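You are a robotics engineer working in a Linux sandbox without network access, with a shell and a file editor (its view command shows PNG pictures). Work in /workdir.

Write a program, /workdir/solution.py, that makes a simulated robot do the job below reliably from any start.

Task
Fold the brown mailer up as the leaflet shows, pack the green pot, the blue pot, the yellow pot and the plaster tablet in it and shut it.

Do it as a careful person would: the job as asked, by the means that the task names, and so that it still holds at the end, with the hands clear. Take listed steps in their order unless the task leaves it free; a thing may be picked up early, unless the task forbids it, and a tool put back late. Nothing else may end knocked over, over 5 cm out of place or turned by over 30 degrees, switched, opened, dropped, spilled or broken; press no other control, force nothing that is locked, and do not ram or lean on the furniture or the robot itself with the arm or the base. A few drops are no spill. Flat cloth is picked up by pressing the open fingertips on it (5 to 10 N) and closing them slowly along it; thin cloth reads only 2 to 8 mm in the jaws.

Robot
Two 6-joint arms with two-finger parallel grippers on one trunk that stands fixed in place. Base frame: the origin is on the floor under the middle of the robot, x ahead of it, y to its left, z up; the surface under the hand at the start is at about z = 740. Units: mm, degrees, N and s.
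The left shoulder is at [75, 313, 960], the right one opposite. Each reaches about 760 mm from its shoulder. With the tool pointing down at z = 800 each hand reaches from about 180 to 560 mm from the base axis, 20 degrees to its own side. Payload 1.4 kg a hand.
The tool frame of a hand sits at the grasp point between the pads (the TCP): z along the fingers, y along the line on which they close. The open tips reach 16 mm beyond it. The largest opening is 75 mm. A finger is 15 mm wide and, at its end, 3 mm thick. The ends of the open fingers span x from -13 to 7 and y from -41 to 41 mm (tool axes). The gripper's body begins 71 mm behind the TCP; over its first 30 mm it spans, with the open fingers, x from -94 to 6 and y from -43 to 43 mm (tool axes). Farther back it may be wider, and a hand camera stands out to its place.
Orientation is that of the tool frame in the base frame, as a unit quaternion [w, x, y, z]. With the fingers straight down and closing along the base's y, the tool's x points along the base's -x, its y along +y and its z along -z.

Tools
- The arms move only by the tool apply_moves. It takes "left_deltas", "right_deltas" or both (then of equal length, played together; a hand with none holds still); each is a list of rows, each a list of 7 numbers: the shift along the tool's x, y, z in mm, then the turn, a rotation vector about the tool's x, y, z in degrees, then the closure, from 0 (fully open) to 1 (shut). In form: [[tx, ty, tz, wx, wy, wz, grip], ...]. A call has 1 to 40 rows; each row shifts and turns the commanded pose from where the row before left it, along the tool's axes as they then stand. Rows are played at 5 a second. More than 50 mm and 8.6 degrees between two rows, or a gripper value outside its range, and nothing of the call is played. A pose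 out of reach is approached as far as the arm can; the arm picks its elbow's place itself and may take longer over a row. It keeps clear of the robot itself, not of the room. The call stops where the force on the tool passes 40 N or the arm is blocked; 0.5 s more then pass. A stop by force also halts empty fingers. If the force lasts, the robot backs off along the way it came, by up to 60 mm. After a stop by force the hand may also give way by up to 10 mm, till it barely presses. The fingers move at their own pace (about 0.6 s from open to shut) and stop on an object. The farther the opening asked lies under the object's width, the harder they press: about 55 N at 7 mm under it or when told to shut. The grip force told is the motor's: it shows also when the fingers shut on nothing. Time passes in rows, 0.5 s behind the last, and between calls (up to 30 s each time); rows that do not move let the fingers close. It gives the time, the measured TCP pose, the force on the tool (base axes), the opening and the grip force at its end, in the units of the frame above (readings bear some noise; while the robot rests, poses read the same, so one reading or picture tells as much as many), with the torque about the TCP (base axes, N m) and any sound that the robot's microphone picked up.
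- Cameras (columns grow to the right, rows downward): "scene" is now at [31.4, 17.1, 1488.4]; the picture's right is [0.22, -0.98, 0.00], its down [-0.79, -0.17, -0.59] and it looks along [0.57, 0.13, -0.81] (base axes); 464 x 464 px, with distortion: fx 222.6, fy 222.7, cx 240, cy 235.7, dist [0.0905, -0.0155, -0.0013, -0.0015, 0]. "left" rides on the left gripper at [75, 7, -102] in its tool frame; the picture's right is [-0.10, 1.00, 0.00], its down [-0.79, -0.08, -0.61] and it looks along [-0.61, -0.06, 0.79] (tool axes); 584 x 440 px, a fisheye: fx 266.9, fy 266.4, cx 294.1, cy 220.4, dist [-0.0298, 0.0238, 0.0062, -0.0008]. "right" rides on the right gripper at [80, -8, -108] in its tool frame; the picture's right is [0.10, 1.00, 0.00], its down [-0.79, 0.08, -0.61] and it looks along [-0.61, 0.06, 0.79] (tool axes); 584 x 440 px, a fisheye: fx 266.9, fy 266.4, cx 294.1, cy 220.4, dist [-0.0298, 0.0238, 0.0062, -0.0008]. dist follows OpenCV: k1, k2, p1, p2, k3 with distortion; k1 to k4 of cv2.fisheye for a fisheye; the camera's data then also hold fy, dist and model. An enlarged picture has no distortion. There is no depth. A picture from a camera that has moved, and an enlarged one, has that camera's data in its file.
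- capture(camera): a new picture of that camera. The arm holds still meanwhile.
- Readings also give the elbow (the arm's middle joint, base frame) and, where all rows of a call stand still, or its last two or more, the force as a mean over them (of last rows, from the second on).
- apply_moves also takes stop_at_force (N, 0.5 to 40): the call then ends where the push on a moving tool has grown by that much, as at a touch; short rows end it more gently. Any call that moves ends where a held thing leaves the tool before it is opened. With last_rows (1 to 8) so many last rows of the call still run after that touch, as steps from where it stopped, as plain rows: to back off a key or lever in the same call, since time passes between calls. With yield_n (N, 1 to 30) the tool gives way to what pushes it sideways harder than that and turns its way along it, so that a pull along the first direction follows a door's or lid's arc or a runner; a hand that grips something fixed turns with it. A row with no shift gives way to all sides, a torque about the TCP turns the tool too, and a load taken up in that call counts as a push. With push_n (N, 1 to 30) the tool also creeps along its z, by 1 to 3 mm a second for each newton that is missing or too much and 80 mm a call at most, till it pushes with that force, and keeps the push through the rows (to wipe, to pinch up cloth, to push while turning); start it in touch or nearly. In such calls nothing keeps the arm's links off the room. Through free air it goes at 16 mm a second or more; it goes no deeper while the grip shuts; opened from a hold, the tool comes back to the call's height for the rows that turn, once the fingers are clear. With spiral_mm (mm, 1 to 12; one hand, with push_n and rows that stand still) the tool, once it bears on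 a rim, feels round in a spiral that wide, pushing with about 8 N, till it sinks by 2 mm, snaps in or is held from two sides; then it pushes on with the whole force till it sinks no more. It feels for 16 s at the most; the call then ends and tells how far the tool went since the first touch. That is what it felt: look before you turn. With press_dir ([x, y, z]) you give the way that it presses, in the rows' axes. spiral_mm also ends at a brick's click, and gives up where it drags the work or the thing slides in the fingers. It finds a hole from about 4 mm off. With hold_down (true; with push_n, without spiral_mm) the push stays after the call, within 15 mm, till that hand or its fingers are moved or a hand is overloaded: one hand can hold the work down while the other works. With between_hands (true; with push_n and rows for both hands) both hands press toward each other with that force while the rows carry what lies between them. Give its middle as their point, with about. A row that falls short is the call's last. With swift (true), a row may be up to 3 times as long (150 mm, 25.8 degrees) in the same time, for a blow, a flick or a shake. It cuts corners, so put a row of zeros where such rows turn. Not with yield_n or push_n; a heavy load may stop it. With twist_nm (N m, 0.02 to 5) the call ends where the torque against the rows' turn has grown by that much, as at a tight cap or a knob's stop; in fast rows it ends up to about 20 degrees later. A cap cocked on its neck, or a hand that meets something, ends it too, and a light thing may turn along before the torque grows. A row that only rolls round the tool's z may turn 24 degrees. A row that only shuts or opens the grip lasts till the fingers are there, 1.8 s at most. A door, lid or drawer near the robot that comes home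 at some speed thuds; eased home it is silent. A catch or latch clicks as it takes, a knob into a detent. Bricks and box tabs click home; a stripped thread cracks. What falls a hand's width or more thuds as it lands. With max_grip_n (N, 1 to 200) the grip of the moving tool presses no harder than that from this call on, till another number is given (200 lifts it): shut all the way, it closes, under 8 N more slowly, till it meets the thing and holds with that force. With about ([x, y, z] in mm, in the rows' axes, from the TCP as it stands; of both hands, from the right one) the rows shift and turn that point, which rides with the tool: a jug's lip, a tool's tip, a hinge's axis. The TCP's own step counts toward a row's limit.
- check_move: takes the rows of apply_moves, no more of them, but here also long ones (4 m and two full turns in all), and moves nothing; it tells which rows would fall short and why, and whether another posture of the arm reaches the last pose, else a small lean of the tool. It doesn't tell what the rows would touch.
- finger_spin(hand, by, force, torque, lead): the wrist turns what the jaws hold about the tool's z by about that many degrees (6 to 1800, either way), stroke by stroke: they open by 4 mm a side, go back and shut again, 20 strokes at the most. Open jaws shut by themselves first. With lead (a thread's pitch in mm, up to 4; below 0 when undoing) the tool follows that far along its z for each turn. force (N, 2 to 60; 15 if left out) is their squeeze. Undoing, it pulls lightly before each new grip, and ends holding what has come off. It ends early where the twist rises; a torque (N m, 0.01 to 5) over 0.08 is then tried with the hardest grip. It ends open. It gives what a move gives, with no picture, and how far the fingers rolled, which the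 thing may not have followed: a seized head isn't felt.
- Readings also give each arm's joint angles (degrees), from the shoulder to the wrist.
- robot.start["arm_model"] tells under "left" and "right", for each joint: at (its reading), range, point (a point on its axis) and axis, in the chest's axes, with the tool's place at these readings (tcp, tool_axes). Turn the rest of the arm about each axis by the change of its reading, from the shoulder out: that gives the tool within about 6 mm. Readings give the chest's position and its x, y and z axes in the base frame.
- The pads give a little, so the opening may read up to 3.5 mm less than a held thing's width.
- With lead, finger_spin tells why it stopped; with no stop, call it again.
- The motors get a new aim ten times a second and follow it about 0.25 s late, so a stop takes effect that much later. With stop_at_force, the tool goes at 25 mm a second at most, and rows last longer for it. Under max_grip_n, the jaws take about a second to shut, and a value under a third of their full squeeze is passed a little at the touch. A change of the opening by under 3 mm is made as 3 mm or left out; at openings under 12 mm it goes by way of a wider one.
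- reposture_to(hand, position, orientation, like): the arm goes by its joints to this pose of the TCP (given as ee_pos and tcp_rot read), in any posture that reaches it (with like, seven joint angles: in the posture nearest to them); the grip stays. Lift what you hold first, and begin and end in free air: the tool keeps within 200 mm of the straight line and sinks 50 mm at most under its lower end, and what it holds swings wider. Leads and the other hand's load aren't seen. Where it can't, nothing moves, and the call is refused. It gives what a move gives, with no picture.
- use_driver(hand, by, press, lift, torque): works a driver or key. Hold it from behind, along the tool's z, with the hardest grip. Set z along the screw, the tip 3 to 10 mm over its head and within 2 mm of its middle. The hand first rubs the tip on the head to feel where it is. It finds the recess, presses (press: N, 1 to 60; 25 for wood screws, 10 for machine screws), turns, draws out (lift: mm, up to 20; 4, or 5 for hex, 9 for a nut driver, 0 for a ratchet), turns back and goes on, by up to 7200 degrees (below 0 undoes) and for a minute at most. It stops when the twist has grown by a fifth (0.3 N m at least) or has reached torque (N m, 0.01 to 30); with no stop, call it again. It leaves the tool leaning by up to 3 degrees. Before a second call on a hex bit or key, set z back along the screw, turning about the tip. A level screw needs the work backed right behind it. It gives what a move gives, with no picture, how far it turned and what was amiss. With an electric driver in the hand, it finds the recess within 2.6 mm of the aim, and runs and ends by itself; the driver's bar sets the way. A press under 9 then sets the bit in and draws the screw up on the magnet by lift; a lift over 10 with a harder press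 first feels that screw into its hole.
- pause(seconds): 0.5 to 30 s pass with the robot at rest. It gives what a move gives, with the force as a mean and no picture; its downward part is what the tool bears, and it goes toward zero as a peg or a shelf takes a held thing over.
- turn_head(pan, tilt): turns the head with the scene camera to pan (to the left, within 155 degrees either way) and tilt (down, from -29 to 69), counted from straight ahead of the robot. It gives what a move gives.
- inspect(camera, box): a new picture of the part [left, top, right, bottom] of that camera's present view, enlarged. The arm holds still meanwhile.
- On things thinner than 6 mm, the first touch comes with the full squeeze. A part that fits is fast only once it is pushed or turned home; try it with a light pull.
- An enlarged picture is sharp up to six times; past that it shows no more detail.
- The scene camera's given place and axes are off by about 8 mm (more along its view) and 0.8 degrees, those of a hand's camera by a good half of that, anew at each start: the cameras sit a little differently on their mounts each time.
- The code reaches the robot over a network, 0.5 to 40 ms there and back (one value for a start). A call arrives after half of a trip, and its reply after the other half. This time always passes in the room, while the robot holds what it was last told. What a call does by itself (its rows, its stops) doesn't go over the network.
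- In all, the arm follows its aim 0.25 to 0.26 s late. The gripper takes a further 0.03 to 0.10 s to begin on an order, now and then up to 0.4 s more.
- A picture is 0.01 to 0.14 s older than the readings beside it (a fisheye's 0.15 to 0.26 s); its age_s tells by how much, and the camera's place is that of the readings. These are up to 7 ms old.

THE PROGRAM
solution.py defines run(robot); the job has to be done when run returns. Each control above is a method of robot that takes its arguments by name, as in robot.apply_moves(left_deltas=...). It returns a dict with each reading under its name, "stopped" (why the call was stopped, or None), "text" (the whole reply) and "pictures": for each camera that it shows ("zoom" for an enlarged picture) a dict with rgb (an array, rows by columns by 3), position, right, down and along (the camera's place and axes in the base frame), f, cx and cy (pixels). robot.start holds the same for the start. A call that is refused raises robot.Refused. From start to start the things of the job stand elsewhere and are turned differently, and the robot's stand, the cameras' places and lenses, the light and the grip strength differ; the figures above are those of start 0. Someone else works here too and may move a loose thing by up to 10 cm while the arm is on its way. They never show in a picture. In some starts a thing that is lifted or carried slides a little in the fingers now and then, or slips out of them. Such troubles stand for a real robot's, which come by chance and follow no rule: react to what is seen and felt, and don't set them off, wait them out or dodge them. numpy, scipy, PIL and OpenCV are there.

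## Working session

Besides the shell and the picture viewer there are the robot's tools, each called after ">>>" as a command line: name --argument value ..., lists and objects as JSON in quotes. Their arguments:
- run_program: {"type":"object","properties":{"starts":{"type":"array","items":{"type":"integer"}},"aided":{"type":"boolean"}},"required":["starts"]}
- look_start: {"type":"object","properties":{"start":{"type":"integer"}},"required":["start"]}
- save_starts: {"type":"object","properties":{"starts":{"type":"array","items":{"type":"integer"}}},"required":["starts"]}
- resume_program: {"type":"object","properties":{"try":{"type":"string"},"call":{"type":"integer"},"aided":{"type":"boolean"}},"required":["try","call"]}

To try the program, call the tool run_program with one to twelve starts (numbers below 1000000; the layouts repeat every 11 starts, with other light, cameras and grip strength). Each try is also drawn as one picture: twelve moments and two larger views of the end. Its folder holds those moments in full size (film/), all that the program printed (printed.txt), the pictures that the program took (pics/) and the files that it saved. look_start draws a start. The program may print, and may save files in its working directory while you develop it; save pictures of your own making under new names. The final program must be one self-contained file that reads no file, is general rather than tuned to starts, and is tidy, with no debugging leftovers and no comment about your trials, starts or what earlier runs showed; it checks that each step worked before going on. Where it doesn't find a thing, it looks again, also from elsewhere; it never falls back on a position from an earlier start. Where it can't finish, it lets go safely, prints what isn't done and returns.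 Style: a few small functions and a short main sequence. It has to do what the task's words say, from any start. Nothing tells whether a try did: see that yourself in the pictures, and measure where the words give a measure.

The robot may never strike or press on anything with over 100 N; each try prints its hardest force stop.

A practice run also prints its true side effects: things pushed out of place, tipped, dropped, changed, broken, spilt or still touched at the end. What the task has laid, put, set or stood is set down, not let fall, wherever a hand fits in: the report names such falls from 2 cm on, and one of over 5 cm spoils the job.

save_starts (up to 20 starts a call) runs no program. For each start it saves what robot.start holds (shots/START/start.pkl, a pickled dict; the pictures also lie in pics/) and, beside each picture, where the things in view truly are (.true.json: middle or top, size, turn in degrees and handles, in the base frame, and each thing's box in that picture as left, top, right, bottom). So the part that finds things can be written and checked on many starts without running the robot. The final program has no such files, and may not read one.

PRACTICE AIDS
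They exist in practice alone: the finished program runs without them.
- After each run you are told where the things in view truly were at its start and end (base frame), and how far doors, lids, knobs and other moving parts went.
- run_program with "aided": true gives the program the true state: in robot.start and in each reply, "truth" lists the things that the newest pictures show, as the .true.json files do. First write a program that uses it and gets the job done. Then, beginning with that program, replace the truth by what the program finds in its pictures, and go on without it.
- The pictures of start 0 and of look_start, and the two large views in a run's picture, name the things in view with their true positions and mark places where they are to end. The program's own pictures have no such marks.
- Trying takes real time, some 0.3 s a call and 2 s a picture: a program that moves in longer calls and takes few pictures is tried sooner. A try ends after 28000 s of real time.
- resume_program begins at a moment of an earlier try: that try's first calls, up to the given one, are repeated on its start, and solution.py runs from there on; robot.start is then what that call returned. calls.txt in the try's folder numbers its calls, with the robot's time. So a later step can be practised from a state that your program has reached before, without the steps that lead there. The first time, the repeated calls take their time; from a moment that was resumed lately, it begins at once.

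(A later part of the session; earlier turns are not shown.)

```bash
cd /workdir; cat dev.py; cat steps.py
```

```text
from lib import *
import atexit
def sph(lean,az):
    "direction `lean` degrees off straight down, toward azimuth az in the mailer frame (0=+u, 90=+v)"
    l,a=np.radians([lean,az]); return np.array([np.sin(l)*np.cos(a),np.sin(l)*np.sin(a),-np.cos(l)])
KP=np.array([80,80,80,10,10,10.]); FRIC=np.array([.25,.8,.65,.6,.5,.3])
class Dev(Bot):
    def __init__(s,robot):
        super().__init__(robot); s.M=truthframe(robot.start) if any(t['name']=='brown mailer' for t in robot.start.get('truth',[])) else None
        s.log=[]; s.want={}; s.qd={}; s.dirn={h:np.zeros(6) for h in s.p}; s.side={'left':0,'right':0}; s.A={}
        for h in s.p: s.g[h]=float(np.clip(1-s.last[h+'_grip_width']/75,0,1))
    def show(s,h):
        l=s.last; s.log.append((h,s.p[h].copy(),s.R[h].copy(),s.q(h),l[h+'_ft_force'],l[h+'_wrist_torque'])); s.A.update({} if DRY else angles(l))
        for k in l:
            if k[:4] not in('left','righ','ches','head','trut','pict','cloc','text','stop'): print('KEY',k,l[k])
        if l['stopped']: print('STOP',l['stopped'][:150])
        for k in l:
            if 'out of reach' in k: print('SHORT',k[:5],l[k][:120]); s.p[h]=s.pos(h); s.R[h]=s.rot(h); s.short=True
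    def save(s): pickle.dump(s.log,open('log.pkl','wb'))
    def off(s,h,g=None): 
        g=s.g[h] if g is None else g
        return np.array([1,s.side[h]*37.5*(1-g),16])
    def tip(s,h): return s.M.inv(s.pos(h)+s.rot(h)@s.off(h))
    def pose(s,h,p,R,g):
        R=s.M.R@R; return s.M(*p)-R@s.off(h,g),R,g
    def J(s,h,p,R,g=None,**k):
        g=s.g[h] if g is None else g; return s.goj(h,*s.pose(h,p,R,g),**k)
    def T(s,h,p,R=None,g=None,step=15,**k):
        g=s.g[h] if g is None else g; R=s.M.R.T@s.R[h] if R is None else R
        return s.path(h,[s.pose(h,p,R,g)],step=step,**k)
    def P(s,h,way,step=15,**k): return s.path(h,[s.pose(h,p,R,s.g[h] if g is None else g) for p,R,g in way],step=step,**k)
    def aim(s,h,p,R,g,F,q,fr=1):
        k=s.k[h]; P,Q,g=s.pose(h,p,R,g); q1,e,m=k.ik(P,Q,q); assert e<1 and m>0,(h,p,q1,e,m)
        d=q1-q; s.dirn[h]=np.where(np.abs(d)>.15,np.sign(d),s.dirn[h])
        F=s.M.R@np.array(F,float); J=k.jac(q1); J[:3]/=1000
        dq=np.degrees(J.T@np.r_[F,np.cross(Q@s.off(h,g)/1000,F)]/KP)+fr*FRIC*s.dirn[h]
        return q1,(*k.fk(q1+dq)[:2],g)
    def W(s,h,way,step=15,astep=7,fr=.8,**kw):
        "way: (tip,R,g,F); None keeps the last"
        q=s.qd.get(h); q=s.q(h) if q is None else q; out=[]
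        for w in way:
            w=list(w)+[None]*(4-len(w)); o=s.want.get(h)
            p,R,g,F=[a if a is not None else o[i] for i,a in enumerate(w[:3])]+[w[3] if w[3] is not None else (0,0,0)]
            q,c=s.aim(h,p,R,g,F,q,fr); out.append(c); s.want[h]=(np.array(p,float),R,g,F)
        s.qd[h]=q; return s.path(h,out,step=step,astep=astep,**kw)
    def G(s,h,p,R,g=None,**k):
        g=s.g[h] if g is None else g; r=s.J(h,p,R,g,**k); s.want[h]=(np.array(p,float),R,g,(0,0,0)); s.qd[h]=s.k[h].ik(s.p[h],s.R[h],s.q(h))[0]; return r
    def see(s,cam='scene',box=None):
        r=s.r.inspect(camera=cam,box=box) if box else s.r.capture(camera=cam); s.A.update({} if DRY else angles(r)); s.last=r if 'left_ee_pos' in r else dict(s.last,truth=r.get('truth',[])); return r
    def sync(s,r=None):
        try: s.M=truthframe(r or s.last)
        except IndexError: print('no truth frame')
    def box(s):
        t=[t for t in s.last.get('truth',[]) if t['name']=='brown mailer']
        return f" box{np.round(s.M.inv(np.array(t[0]['centre']))).astype(int)} yaw{t[0]['yaw']} tilt{t[0].get('tilt')}" if t else ''
    def sb(s,h,*names): return f"tip{np.round(s.tip(h)).astype(int)} {[round(s.A.get(n,-99)) for n in names]}"+s.box()
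    def st(s,h,*names):
        try: m=truthframe(s.last); d=s.M.inv(m.o); d[2]=logr(s.M.R.T@m.R)[2]
        except IndexError: d=None
        return f"tip{np.round(s.tip(h)).astype(int)} {[round(s.A.get(n,-99)) for n in names]}"+(f" moved{d}" if d is not None and np.abs(d).max()>1.5 else '')
def spin(a): return [np.cos(np.radians(a)),np.sin(np.radians(a)),0]
L,R='left','right'
SG={L:-1,R:1}
BASE=Frame(0,0,0)
def radial(h,P,lean=None,roll=0,lo=0):
    "base-frame tool leaning away from the shoulder; roll 0 = camera toward the shoulder"
    d=np.array(P[:2])-[60,-300*SG[h]]; az=np.degrees(np.arctan2(d[1],d[0]))
    if lean is None: lean=float(np.clip((np.hypot(*d)-455)/4.4,lo,45))
    return tool(sph(lean,az),spin(az+180))@rv([0,0,roll])
def thing(r,name): return [t for t in r['truth'] if t['name']==name][0]
def W2(s,ways,fr=.8,step=25,**kw):
    "both hands together"
    D={h+'_deltas':[] for h in ways}
    for seg in zip(*ways.values()):
        C={}
        for h,(p,Q,g,F) in zip(ways,seg): s.qd[h],C[h]=s.aim(h,p,Q,g,F,s.qd[h],fr); s.want[h]=(np.array(p,float),Q,g,F)
        n=max(len(s.rows(h,[C[h]],step,7)[0]) for h in ways)
        for h,(p,Q,g) in C.items():
            w=logr(s.R[h].T@Q)/n; d=(p-s.p[h])/n
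            for i in range(n): D[h+'_deltas'].append([float(x) for x in(*(s.R[h].T@d),*w,g)]); s.R[h]=s.R[h]@rv(w)
            s.p[h]=p; s.g[h]=g
    for i in range(0,len(D['left_deltas']),40): s.last=s.r.apply_moves(**{k:v[i:i+40] for k,v in D.items()},**kw)
    s.show(L); return s.last
Dev.W2=W2
def setM(s,M):
    for h,(p,Q,g,F) in list(s.want.items()):
        T=M.R.T@s.M.R; s.want[h]=(M.inv(s.M(*p)),T@Q,g,T@np.array(F,float))
    s.M=M
Dev.setM=setM
def e(t): t=np.radians(t); return np.array([0,-np.cos(t),np.sin(t)])
def n_(t): return e(t+90)
def wallpt(u,beta,theta,r): return np.array([u,49,1.5])+98.2*e(beta)+r*e(theta)
def walltool(h,theta,lean): return rv([90-theta,0,0])@rv([0,SG[h]*lean,0])@tool([0,0,-1],[SG[h],0,0])
DRY=False
def dump(b,name):
    if DRY: return
    b.last=b.r.pause(seconds=.5); pickle.dump({k:v for k,v in b.last.items() if k!='pictures'},open(f'/workdir/last_{name}.pkl','wb')); print('DUMP',name,b.last['clock'])
    d={k:v for k,v in b.__dict__.items() if k not in('r','last','log','k')}; pickle.dump(d,open(f'/workdir/state_{name}.pkl','wb'))
def restore(b,name): b.__dict__.update(pickle.load(open(f'/workdir/state_{name}.pkl','rb')))
def resync(s,h):
    if DRY: return
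    q=Ro.from_matrix(s.R[h]).as_quat(); t=s.last['clock']
    s.last=s.r.reposture_to(hand=h,position=[float(x) for x in s.p[h]],orientation=[float(x) for x in(q[3],*q[:3])],like=s.last[h+'_joint angles']); s.show(h)
    print('resync',h,s.pos(h)-s.p[h],logr(s.rot(h)@s.R[h].T),round(s.last['clock']-t,1))
Dev.resync=resync
from dev import *
def park(b,h,P,Q,yaw=None):
    b.setM(BASE); A=radial(h,P); az=lambda p:np.degrees(np.arctan2(p[1]+300*SG[h],p[0]-60))
    B=rv([0,0,az(Q)-az(P)])@A
    b.G(h,(*P,90),A,0.1); b.W(h,[((*P,30),),((*P,6),)],step=15)
    b.W(h,[((*P,6),None,1)],max_grip_n=20); w=b.last[h+'_grip_width']
    b.W(h,[((*P,70),)],step=25); b.G(h,(*Q,70),B); b.W(h,[((*Q,18),)]); b.W(h,[((*Q,5),)],step=5)
    b.W(h,[((*Q,5),None,.2)],max_grip_n=200); b.W(h,[((*Q,90),)],step=25); print('parked w',w)
def drag(b,M0,M1,turn,N=14):
    "one stroke from frame M0 to M1 (turn = yaw change)"
    b.setM(BASE); c0,c1=M0(0,45,0),M1(0,45,0); n=int(max(np.linalg.norm(c1-c0)/12,abs(turn)/5))+2; ways={}
    for h in (L,R):
        pts=[(c0+(c1-c0)*t+90*np.array(spin(-SG[h]*90+turn*(t-.5))))*[1,1,0]+[0,0,3] for t in np.linspace(0,1,n)]
        ways[h]=[(p,radial(h,p,lo=15),1,.3*N*unit(pts[min(i+1,n-1)]-pts[max(i-1,0)])+[0,0,-N]) for i,p in enumerate(pts)]
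        b.G(h,pts[0]+[0,0,60],ways[h][0][1],1)
    at=lambda i,zs,F=(0,0,0):{h:[(w[i][0]+[0,0,z],w[i][1],1,F) for z in zs] for h,w in ways.items()}
    b.W2(at(0,[40,22,12,8,4,0])); b.W2(at(0,[0],(0,0,-N/2))); b.W2(at(0,[0],(0,0,-N))); b.W2(ways); b.W2(at(-1,[0],(0,0,-N/2))); b.W2(at(-1,[5,30,60]))
def lift(b,U=-40,lean=30,T=50):
    WT=lambda tt,ln,yaw:rv([0,0,yaw])@walltool(L,tt,ln)
    Q=WT(76,-8,15); b.side[L]=-np.sign(Q[2,1]); b.G(L,(U,-112,50),Q,.15); H=(35,82)
    RH=tool(sph(22,165),spin(-25)); b.G(R,(*H,70),RH,1); b.W(R,[((*H,12),)]); b.W(R,[((*H,2),)],step=4); b.W(R,[((*H,2),None,None,(0,-2,-22))],step=25); b.see(L)
    b.W(L,[((U,-110,8),)]); b.W(L,[((U,-110,0),None,None,(0,0,-3))],step=4); z0=b.tip(L)[2]
    b.W(L,[((U,-100,z0),None,None,(0,0,-3)),((U,-100,z0),None,None,(0,6,-3))],step=8); dv=b.tip(L)[1]+100; print('z0',z0,'dv',dv,b.box())
    for seg in ([(0,76,-8,15,51,6),(2,76,-8,15,51,6),(4,76,0,15,51,6)],[(5,76,15,15,51,6),(5,76,30,15,51,6)],[(6,66,30,5,51,6),(8,56,30,0,51,6)],[(14,52,30,0,51,6),(20,50,30,0,50,6)],[(28,50,30,0,46,5),(36,T,lean,0,36,3),(44,T,lean,0,26,1),(T,T,lean,0,20,0)]):
        b.W(L,[(wallpt(U,t,t,r)-1.5*n_(t)+(0,dv*(t<40),z0*(t<40)),WT(tt,ln,yaw),None,-f*e(t)+(.5+t/60)*n_(t)) for t,tt,ln,yaw,r,f in seg],step=8)
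        print(b.sb(L,'front','back','lid'))
        if seg[0][0]==14: b.W(R,[((*H,2),None,None,(0,-3,-14))],step=25)
    b.see(L)
    b.W(L,[(wallpt(U,T,T,20),None,g,1.5*n_(T)) for g in(.35,.55,.75,.9,1,1)]); b.side[L]=0
    print('pinch',b.sb(L,'front','back','lid'),b.last['left_grip_width'])
    b.W(R,[((*H,5),),((60,90,60),),((220,60,120),)],step=30)
def held(h,x,y,az,beta,theta,F=(0,0,0),U=-40,r=20,lean=30,dz=0):
    Q=rv([0,0,az-90]); return np.array([x,y,dz])+Q@wallpt(U,beta,theta,r),Q@walltool(h,theta,lean),1,Q@np.array(F,float)
def pitch(b):
    b.setM(BASE); S=lambda m='':print(m,b.sb(L,'front','back','lid'))
    b.W(L,[held(L,406-22*t,27-52*t,-2+60*t,50+10*t,50+15*t,dz=8) for t in np.linspace(0,1,7)])
    b.W(L,[held(L,400-.53*d,-.85*d,58,t,t,(0,1.5,-4)) for t,d in zip(range(70,141,10),(30,30,25,15,5,0,0,0))]+[held(L,400,0,58,156,156,(0,0,-10))]); b.last=b.r.pause(seconds=5); b.show(L); S('top')
    b.W(L,[held(L,400,0,58,t,t,dz=z) for t,z in((135,5),(120,15),(105,20),(90,20),(75,20))],step=20); S('back'); b.W(L,[held(L,400,0,58-58*t,70-50*t,75+15*t,dz=12) for t in np.linspace(0,1,8)]+[held(L,400,0,0,8,90,dz=5)],step=20)
    b.W(L,[held(L,400,0,0,0,85,(0,0,-8))],step=8); S('down')
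from model import at
def grip(b,h):
    "remember where the holder has the front wall"
    b.hold=(h,b.tip(h)[0],b.tip(h)[2]-1.5,b.tip(h)[1]-wallpt(0,0,85,b.tip(h)[2]-1.5)[1]); print('hold',b.hold)
def hold(b,beta,theta,N=10):
    h,U,r,dv=b.hold; Mh=getattr(b,'Mh',b.M); T=b.M.R.T@Mh.R
    return (b.M.inv(Mh(*(wallpt(U,beta,theta,r)+[0,dv,0]))),T@walltool(h,theta,30),1,np.array([0,0,-N]))
def look(b,cam):
    import dev
    b.see(cam)
    if dev.DRY: return
    try:
        t=thing(b.last,'brown mailer'); M=truthframe(b.last); M.o=M(0,-49*(1-np.cos(np.radians(t['tilt']))),0); b.setM(M)
    except IndexError: print('no box')
def mir(h,Q):
    "tool of the right hand -> the mirrored one for the left hand"
    return Q if h==R else np.diag([-1,1,1])@Q@np.diag([1,-1,1])
def ears(b,h,order=('front','back')):
    s=SG[h]; n='R' if s>0 else 'L'; b.side[h]=0
    for w in order:
        sv=-1 if w=='front' else 1; ear=n+w+' ear'; Q=mir(h,tool(sph(35,170 if w=='front' else 155),spin(0 if w=='front' else 15)))
        tip=lambda a,r=24,off=5:at({'front':b.A['front'],'back':b.A['back'],ear:a},ear,s*(99.7+r),sv*(49+31),-off)
        b.G(h,tip(-30,30)+[s*50,0,50],Q,1); look(b,h); b.W(h,[(tip(-30,28),)],step=20); print('start',b.tip(h)-tip(-30,28))
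        b.W(h,[(tip(a),) for a in range(-10,136,15)]+[(tip(148,26,0),None,None,1.5*unit(tip(150)-tip(140)))],step=10); b.see(h)
        b.last=b.r.pause(seconds=3); b.show(h); print(ear,b.sb(h,ear,'front','back'))
        b.W(h,[(tip(a,28,8),) for a in(115,90,60)]+[(tip(50,30,10)+[s*30,0,60],)],step=20); b.see(h); print(ear,'rest',b.sb(h,ear,'front','back'))
def roll(b,h):
    s=SG[h]; n='R' if s>0 else 'L'; o=b.hold[0]; V=-20; names=(n+'outer',n+'wall top',n+'inner',n+'front ear',n+'back ear','front','back')
    RT=lambda lean:mir(h,rv([0,lean,0])@rv([15,0,0])@tool([0,0,-1],[0,-1,0]))
    b.side[h]=np.sign(RT(45)[2,1]); pt=lambda u,z,lean,w,F=(0,0,0):((s*u,V,z),RT(lean),1-w/75,np.array(F)*[s,1,1])
    S=lambda m='':print(m,b.sb(h,*names),b.last[h+'_grip_width'])
    b.G(h,*pt(240,50,45,0)[:3]); b.W(o,[hold(b,10,80,0),hold(b,22,85,0),hold(b,36,90,0)]); b.see(h); S('pitched')
    b.W(h,[pt(225,14,45,0),pt(196,12,45,0),pt(190,30,45,0)],step=10); S('under')
    b.W(o,[hold(b,22,80,0),hold(b,10,72,0),hold(b,0,72,10)]); b.see(h); S('laid')
    b.W(h,[pt(178,48,45,0),pt(170,58,45,15),pt(160,68,45,35),pt(150,74,45,58)],step=10); S('opened')
    b.W(h,[pt(130,82,45,58),pt(110,84,45,58),pt(92,80,45,58)],step=10); b.see(h); S('up')
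    b.W(o,[hold(b,0,82),hold(b,0,90)]); S('front up')
    for p in((78,75,45,58),(65,69,45,58),(62,53,31,52),(67,35,18,41),(80,23,9,26),(95,18,0,11),(98,18,0,0)):
        b.W(h,[pt(*p)],step=8); b.see(h); S(p)
    b.see()

def names(h): n='R' if h==R else 'L'; return (n+'outer',n+'wall top',n+'inner',n+'front ear',n+'back ear','front','back','lid')
def backup(b):
    S=lambda m='':print(m,b.sb(L,*names(R)),b.last['left_grip_width'])
    p,Q=b.tip(L),b.want[L][1]; b.W(L,[(p,Q,1),(p,Q,.7),(p+[-30,0,60],Q,.7),(p+[-130,0,90],Q,.5)],step=20); b.see(L); S('released')
    ear=lambda a,u=-122,r=20:np.array([u,49,1.5])+r*e(180-a); a=b.A['back']; Q=walltool(L,100,42)
    b.G(L,ear(a,-190,70),Q,.45); b.see(L); b.W(L,[(ear(a,-150,40),),(ear(a),)],step=12); b.see(L); S('at ear')
    b.W(L,[(ear(a),None,g) for g in(.7,.85,1,1)]); S('pinched')
    for t in(85,90,95):
        b.W(L,[(ear(t),walltool(L,180-t,42),1,(0,0,-10))],step=8); S(t)
    b.see(L); b.W(L,[(ear(90),walltool(L,90,42),1),(ear(90),None,.6),(ear(90,-190,70),None,.6)]); b.see(L); S('left')
def tilt(b,h,ang,N=0):
    "the holder of a side wall rolls the box about that wall's foot"
    p,Q=b.side_hold; Z=rv([0,SG[h]*ang,0]); c=np.array([SG[h]*104,0,0]); return (c+Z@(p-c),Z@Q,1,(0,0,-N))
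def roll2(b,h,V=-20):
    s=SG[h]; o=L if h==R else R
    RT=lambda lean:mir(h,rv([0,lean,0])@rv([22,0,0])@tool([0,0,-1],[0,-1,0]))
    b.side[h]=np.sign(RT(45)[2,1]); pt=lambda u,z,lean,w,F=(0,0,0):((s*u,V,z),RT(lean),1-w/75,np.array(F)*[s,1,1])
    S=lambda m='':print(m,b.sb(h,*names(h)),b.last[h+'_grip_width'])
    b.G(h,*pt(250,60,45,0)[:3]); b.W(o,[tilt(b,o,5),tilt(b,o,10)]); b.see(h); S('tilted')
    b.W(h,[pt(228,14,45,0),pt(194,12,45,0),pt(190,30,45,0)],step=10); S('under')
    b.W(o,[tilt(b,o,4),tilt(b,o,0,10)]); S('laid')
    b.W(h,[pt(178,48,45,0),pt(170,58,45,15),pt(160,68,45,35),pt(150,74,45,58)],step=10); S('opened')
    b.W(h,[pt(130,82,45,58),pt(110,84,45,58),pt(92,80,45,58)],step=10); b.see(h); S('up')
    for p in((78,75,45,58),(65,69,45,58),(62,53,31,52),(67,35,18,41),(80,23,9,26),(95,18,0,11),(98,18,0,0)):
        b.W(h,[pt(*p)],step=8); S(p)
    b.see(h); print(b.last['text'][-300:])
def sidetool(b,h,V=-20,vl=15):
    s=SG[h]; RT=lambda lean:mir(h,rv([0,lean,0])@rv([vl,0,0])@tool([0,0,-1],[0,-1,0]))
    return RT,(lambda u,z,lean,w,F=(0,0,0):((s*u,V,z),RT(lean),1-w/75,np.array(F)*[s,1,1]))
def precrease(b,h):
    o=b.hold[0]; RT,pt=sidetool(b,h,-15); b.side[h]=0; S=lambda m='':print(m,b.sb(h,*names(h)))
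    b.G(h,*pt(250,50,45,0)[:3]); b.W(o,[hold(b,10,80,0),hold(b,25,88,0)]); look(b,h); S('pitched')
    b.W(h,[pt(225,10,45,0),pt(194,9,45,0),pt(190,26,45,0)],step=10); S('under')
    b.W(o,[hold(b,10,85,0),hold(b,0,85,10)]); S('laid')
    arc=lambda a,r=38,F=0:pt(154.5+r*np.cos(np.radians(a))+4*np.sin(np.radians(a)),1.5+r*np.sin(np.radians(a))-4*np.cos(np.radians(a)),45,0,(0,0,-F))
    b.W(h,[arc(a) for a in range(45,166,15)]+[arc(168,38,1.5)],step=10); b.see(h); S('over')
    b.last=b.r.pause(seconds=3); b.show(h); b.W(h,[arc(a,42) for a in(140,110,80)]+[pt(200,60,45,0)],step=20); b.see(h); S('rest')
def roll3(b,h):
    o=b.hold[0]; RT,pt=sidetool(b,h); up=np.sign(RT(45)[2,1]); S=lambda m='':print(m,b.sb(h,*names(h)),b.last[h+'_grip_width'])
    b.side[h]=-up; b.G(h,*pt(200,50,45,72)[:3]); b.W(o,[hold(b,10,80,0),hold(b,25,88,0)]); look(b,h); S('pitched')
    b.W(h,[pt(180,8,45,72),pt(145,7,45,72),pt(140,16,45,72)],step=10); S('under')
    b.W(o,[hold(b,10,88,0),hold(b,0,92,10)]); look(b,h); S('laid')
    b.W(h,[pt(130,22,45,72),pt(118,26,45,72),pt(108,28,45,66)],step=10); b.see(h); S('up')
    b.side[h]=up
    for p in((62,72,45,62),(62,53,31,52),(67,35,18,41),(80,23,10,26),(92,18,3,14),(95,18,2,10.5)):
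        b.W(h,[pt(*p)],step=8); S(p)
    b.see(h); print(b.last['text'][-200:])
def roll4(b,h):
    o=b.hold[0]; RT,pt=sidetool(b,h); b.side[h]=np.sign(RT(45)[2,1]); S=lambda m='':print(m,b.sb(h,*names(h)),b.last[h+'_grip_width'])
    b.G(h,*pt(270,60,45,0)[:3]); b.W(o,[hold(b,t,90,0) for t in(10,20,30)]); look(b,h); S('pitched')
    b.W(h,[pt(228,12,45,0),pt(196,10,45,0),pt(190,28,45,0)],step=10); S('under')
    b.W(o,[hold(b,15,82,0),hold(b,5,75,0),hold(b,0,75,10)]); look(b,h); S('laid')
    b.W(h,[pt(178,48,45,0),pt(170,58,45,15),pt(160,68,45,35),pt(150,74,45,58)],step=10); S('opened')
    b.W(h,[pt(130,82,45,58),pt(110,84,45,58),pt(92,80,45,58)],step=10); S('up')
    b.W(o,[hold(b,0,85),hold(b,0,95)]); look(b,'scene'); S('front up'); dump(b,'up')
    for p in((78,75,45,58),(65,69,45,58),(62,53,31,52),(67,35,18,41),(80,23,10,26),(90,18,3,16),(94,18,2,12),(96,18,2,9)):
        b.W(h,[pt(*p)],step=8); S(p)
    print(b.last['text'][-200:])

def nudge(b,h):
    s=SG[h]; Q=mir(h,tool(sph(55,170),spin(0))); b.side[h]=0; S=lambda m='':print(m,b.sb(h,*names(h)))
    p=lambda a,u=112,off=7:at({'back':a},'lid',s*u,160,-off)
    b.G(h,p(60,190),Q,1); look(b,'scene'); b.W(h,[(p(60),)],step=20); b.W(h,[(p(a),) for a in(66,72,78,84,87)],step=10); S('pushed')
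    b.W(h,[(p(a),) for a in(80,72,64)]+[(p(64,190),)],step=10); S('rest')
def rails(b,h,N=12,lam=38,u=76):
    s=SG[h]; b.side[h]=0; Q=mir(h,rv([4,0,0])@rv([0,0,4])@tool(sph(lam,180),spin(180))); S=lambda m='':print(m,b.sb(h,*names(h)),b.last[h+'_grip_width'])
    pt=lambda z,w,F=0:((s*u,0,z),Q,1-w/75,(0,0,-F))
    b.G(h,*pt(110,48)[:3]); look(b,h); b.W(h,[pt(70,48),pt(58,48)],step=15); b.see(h); S('above')
    b.W(h,[pt(50,48),pt(47,48,3)],step=5); b.see(h); S('touch')
    for z,w,F in((44,40,5),(41,32,7),(38,24,9),(36,16,N)):
        b.W(h,[pt(z,w,F)],step=5); b.see(h); S(w)
```

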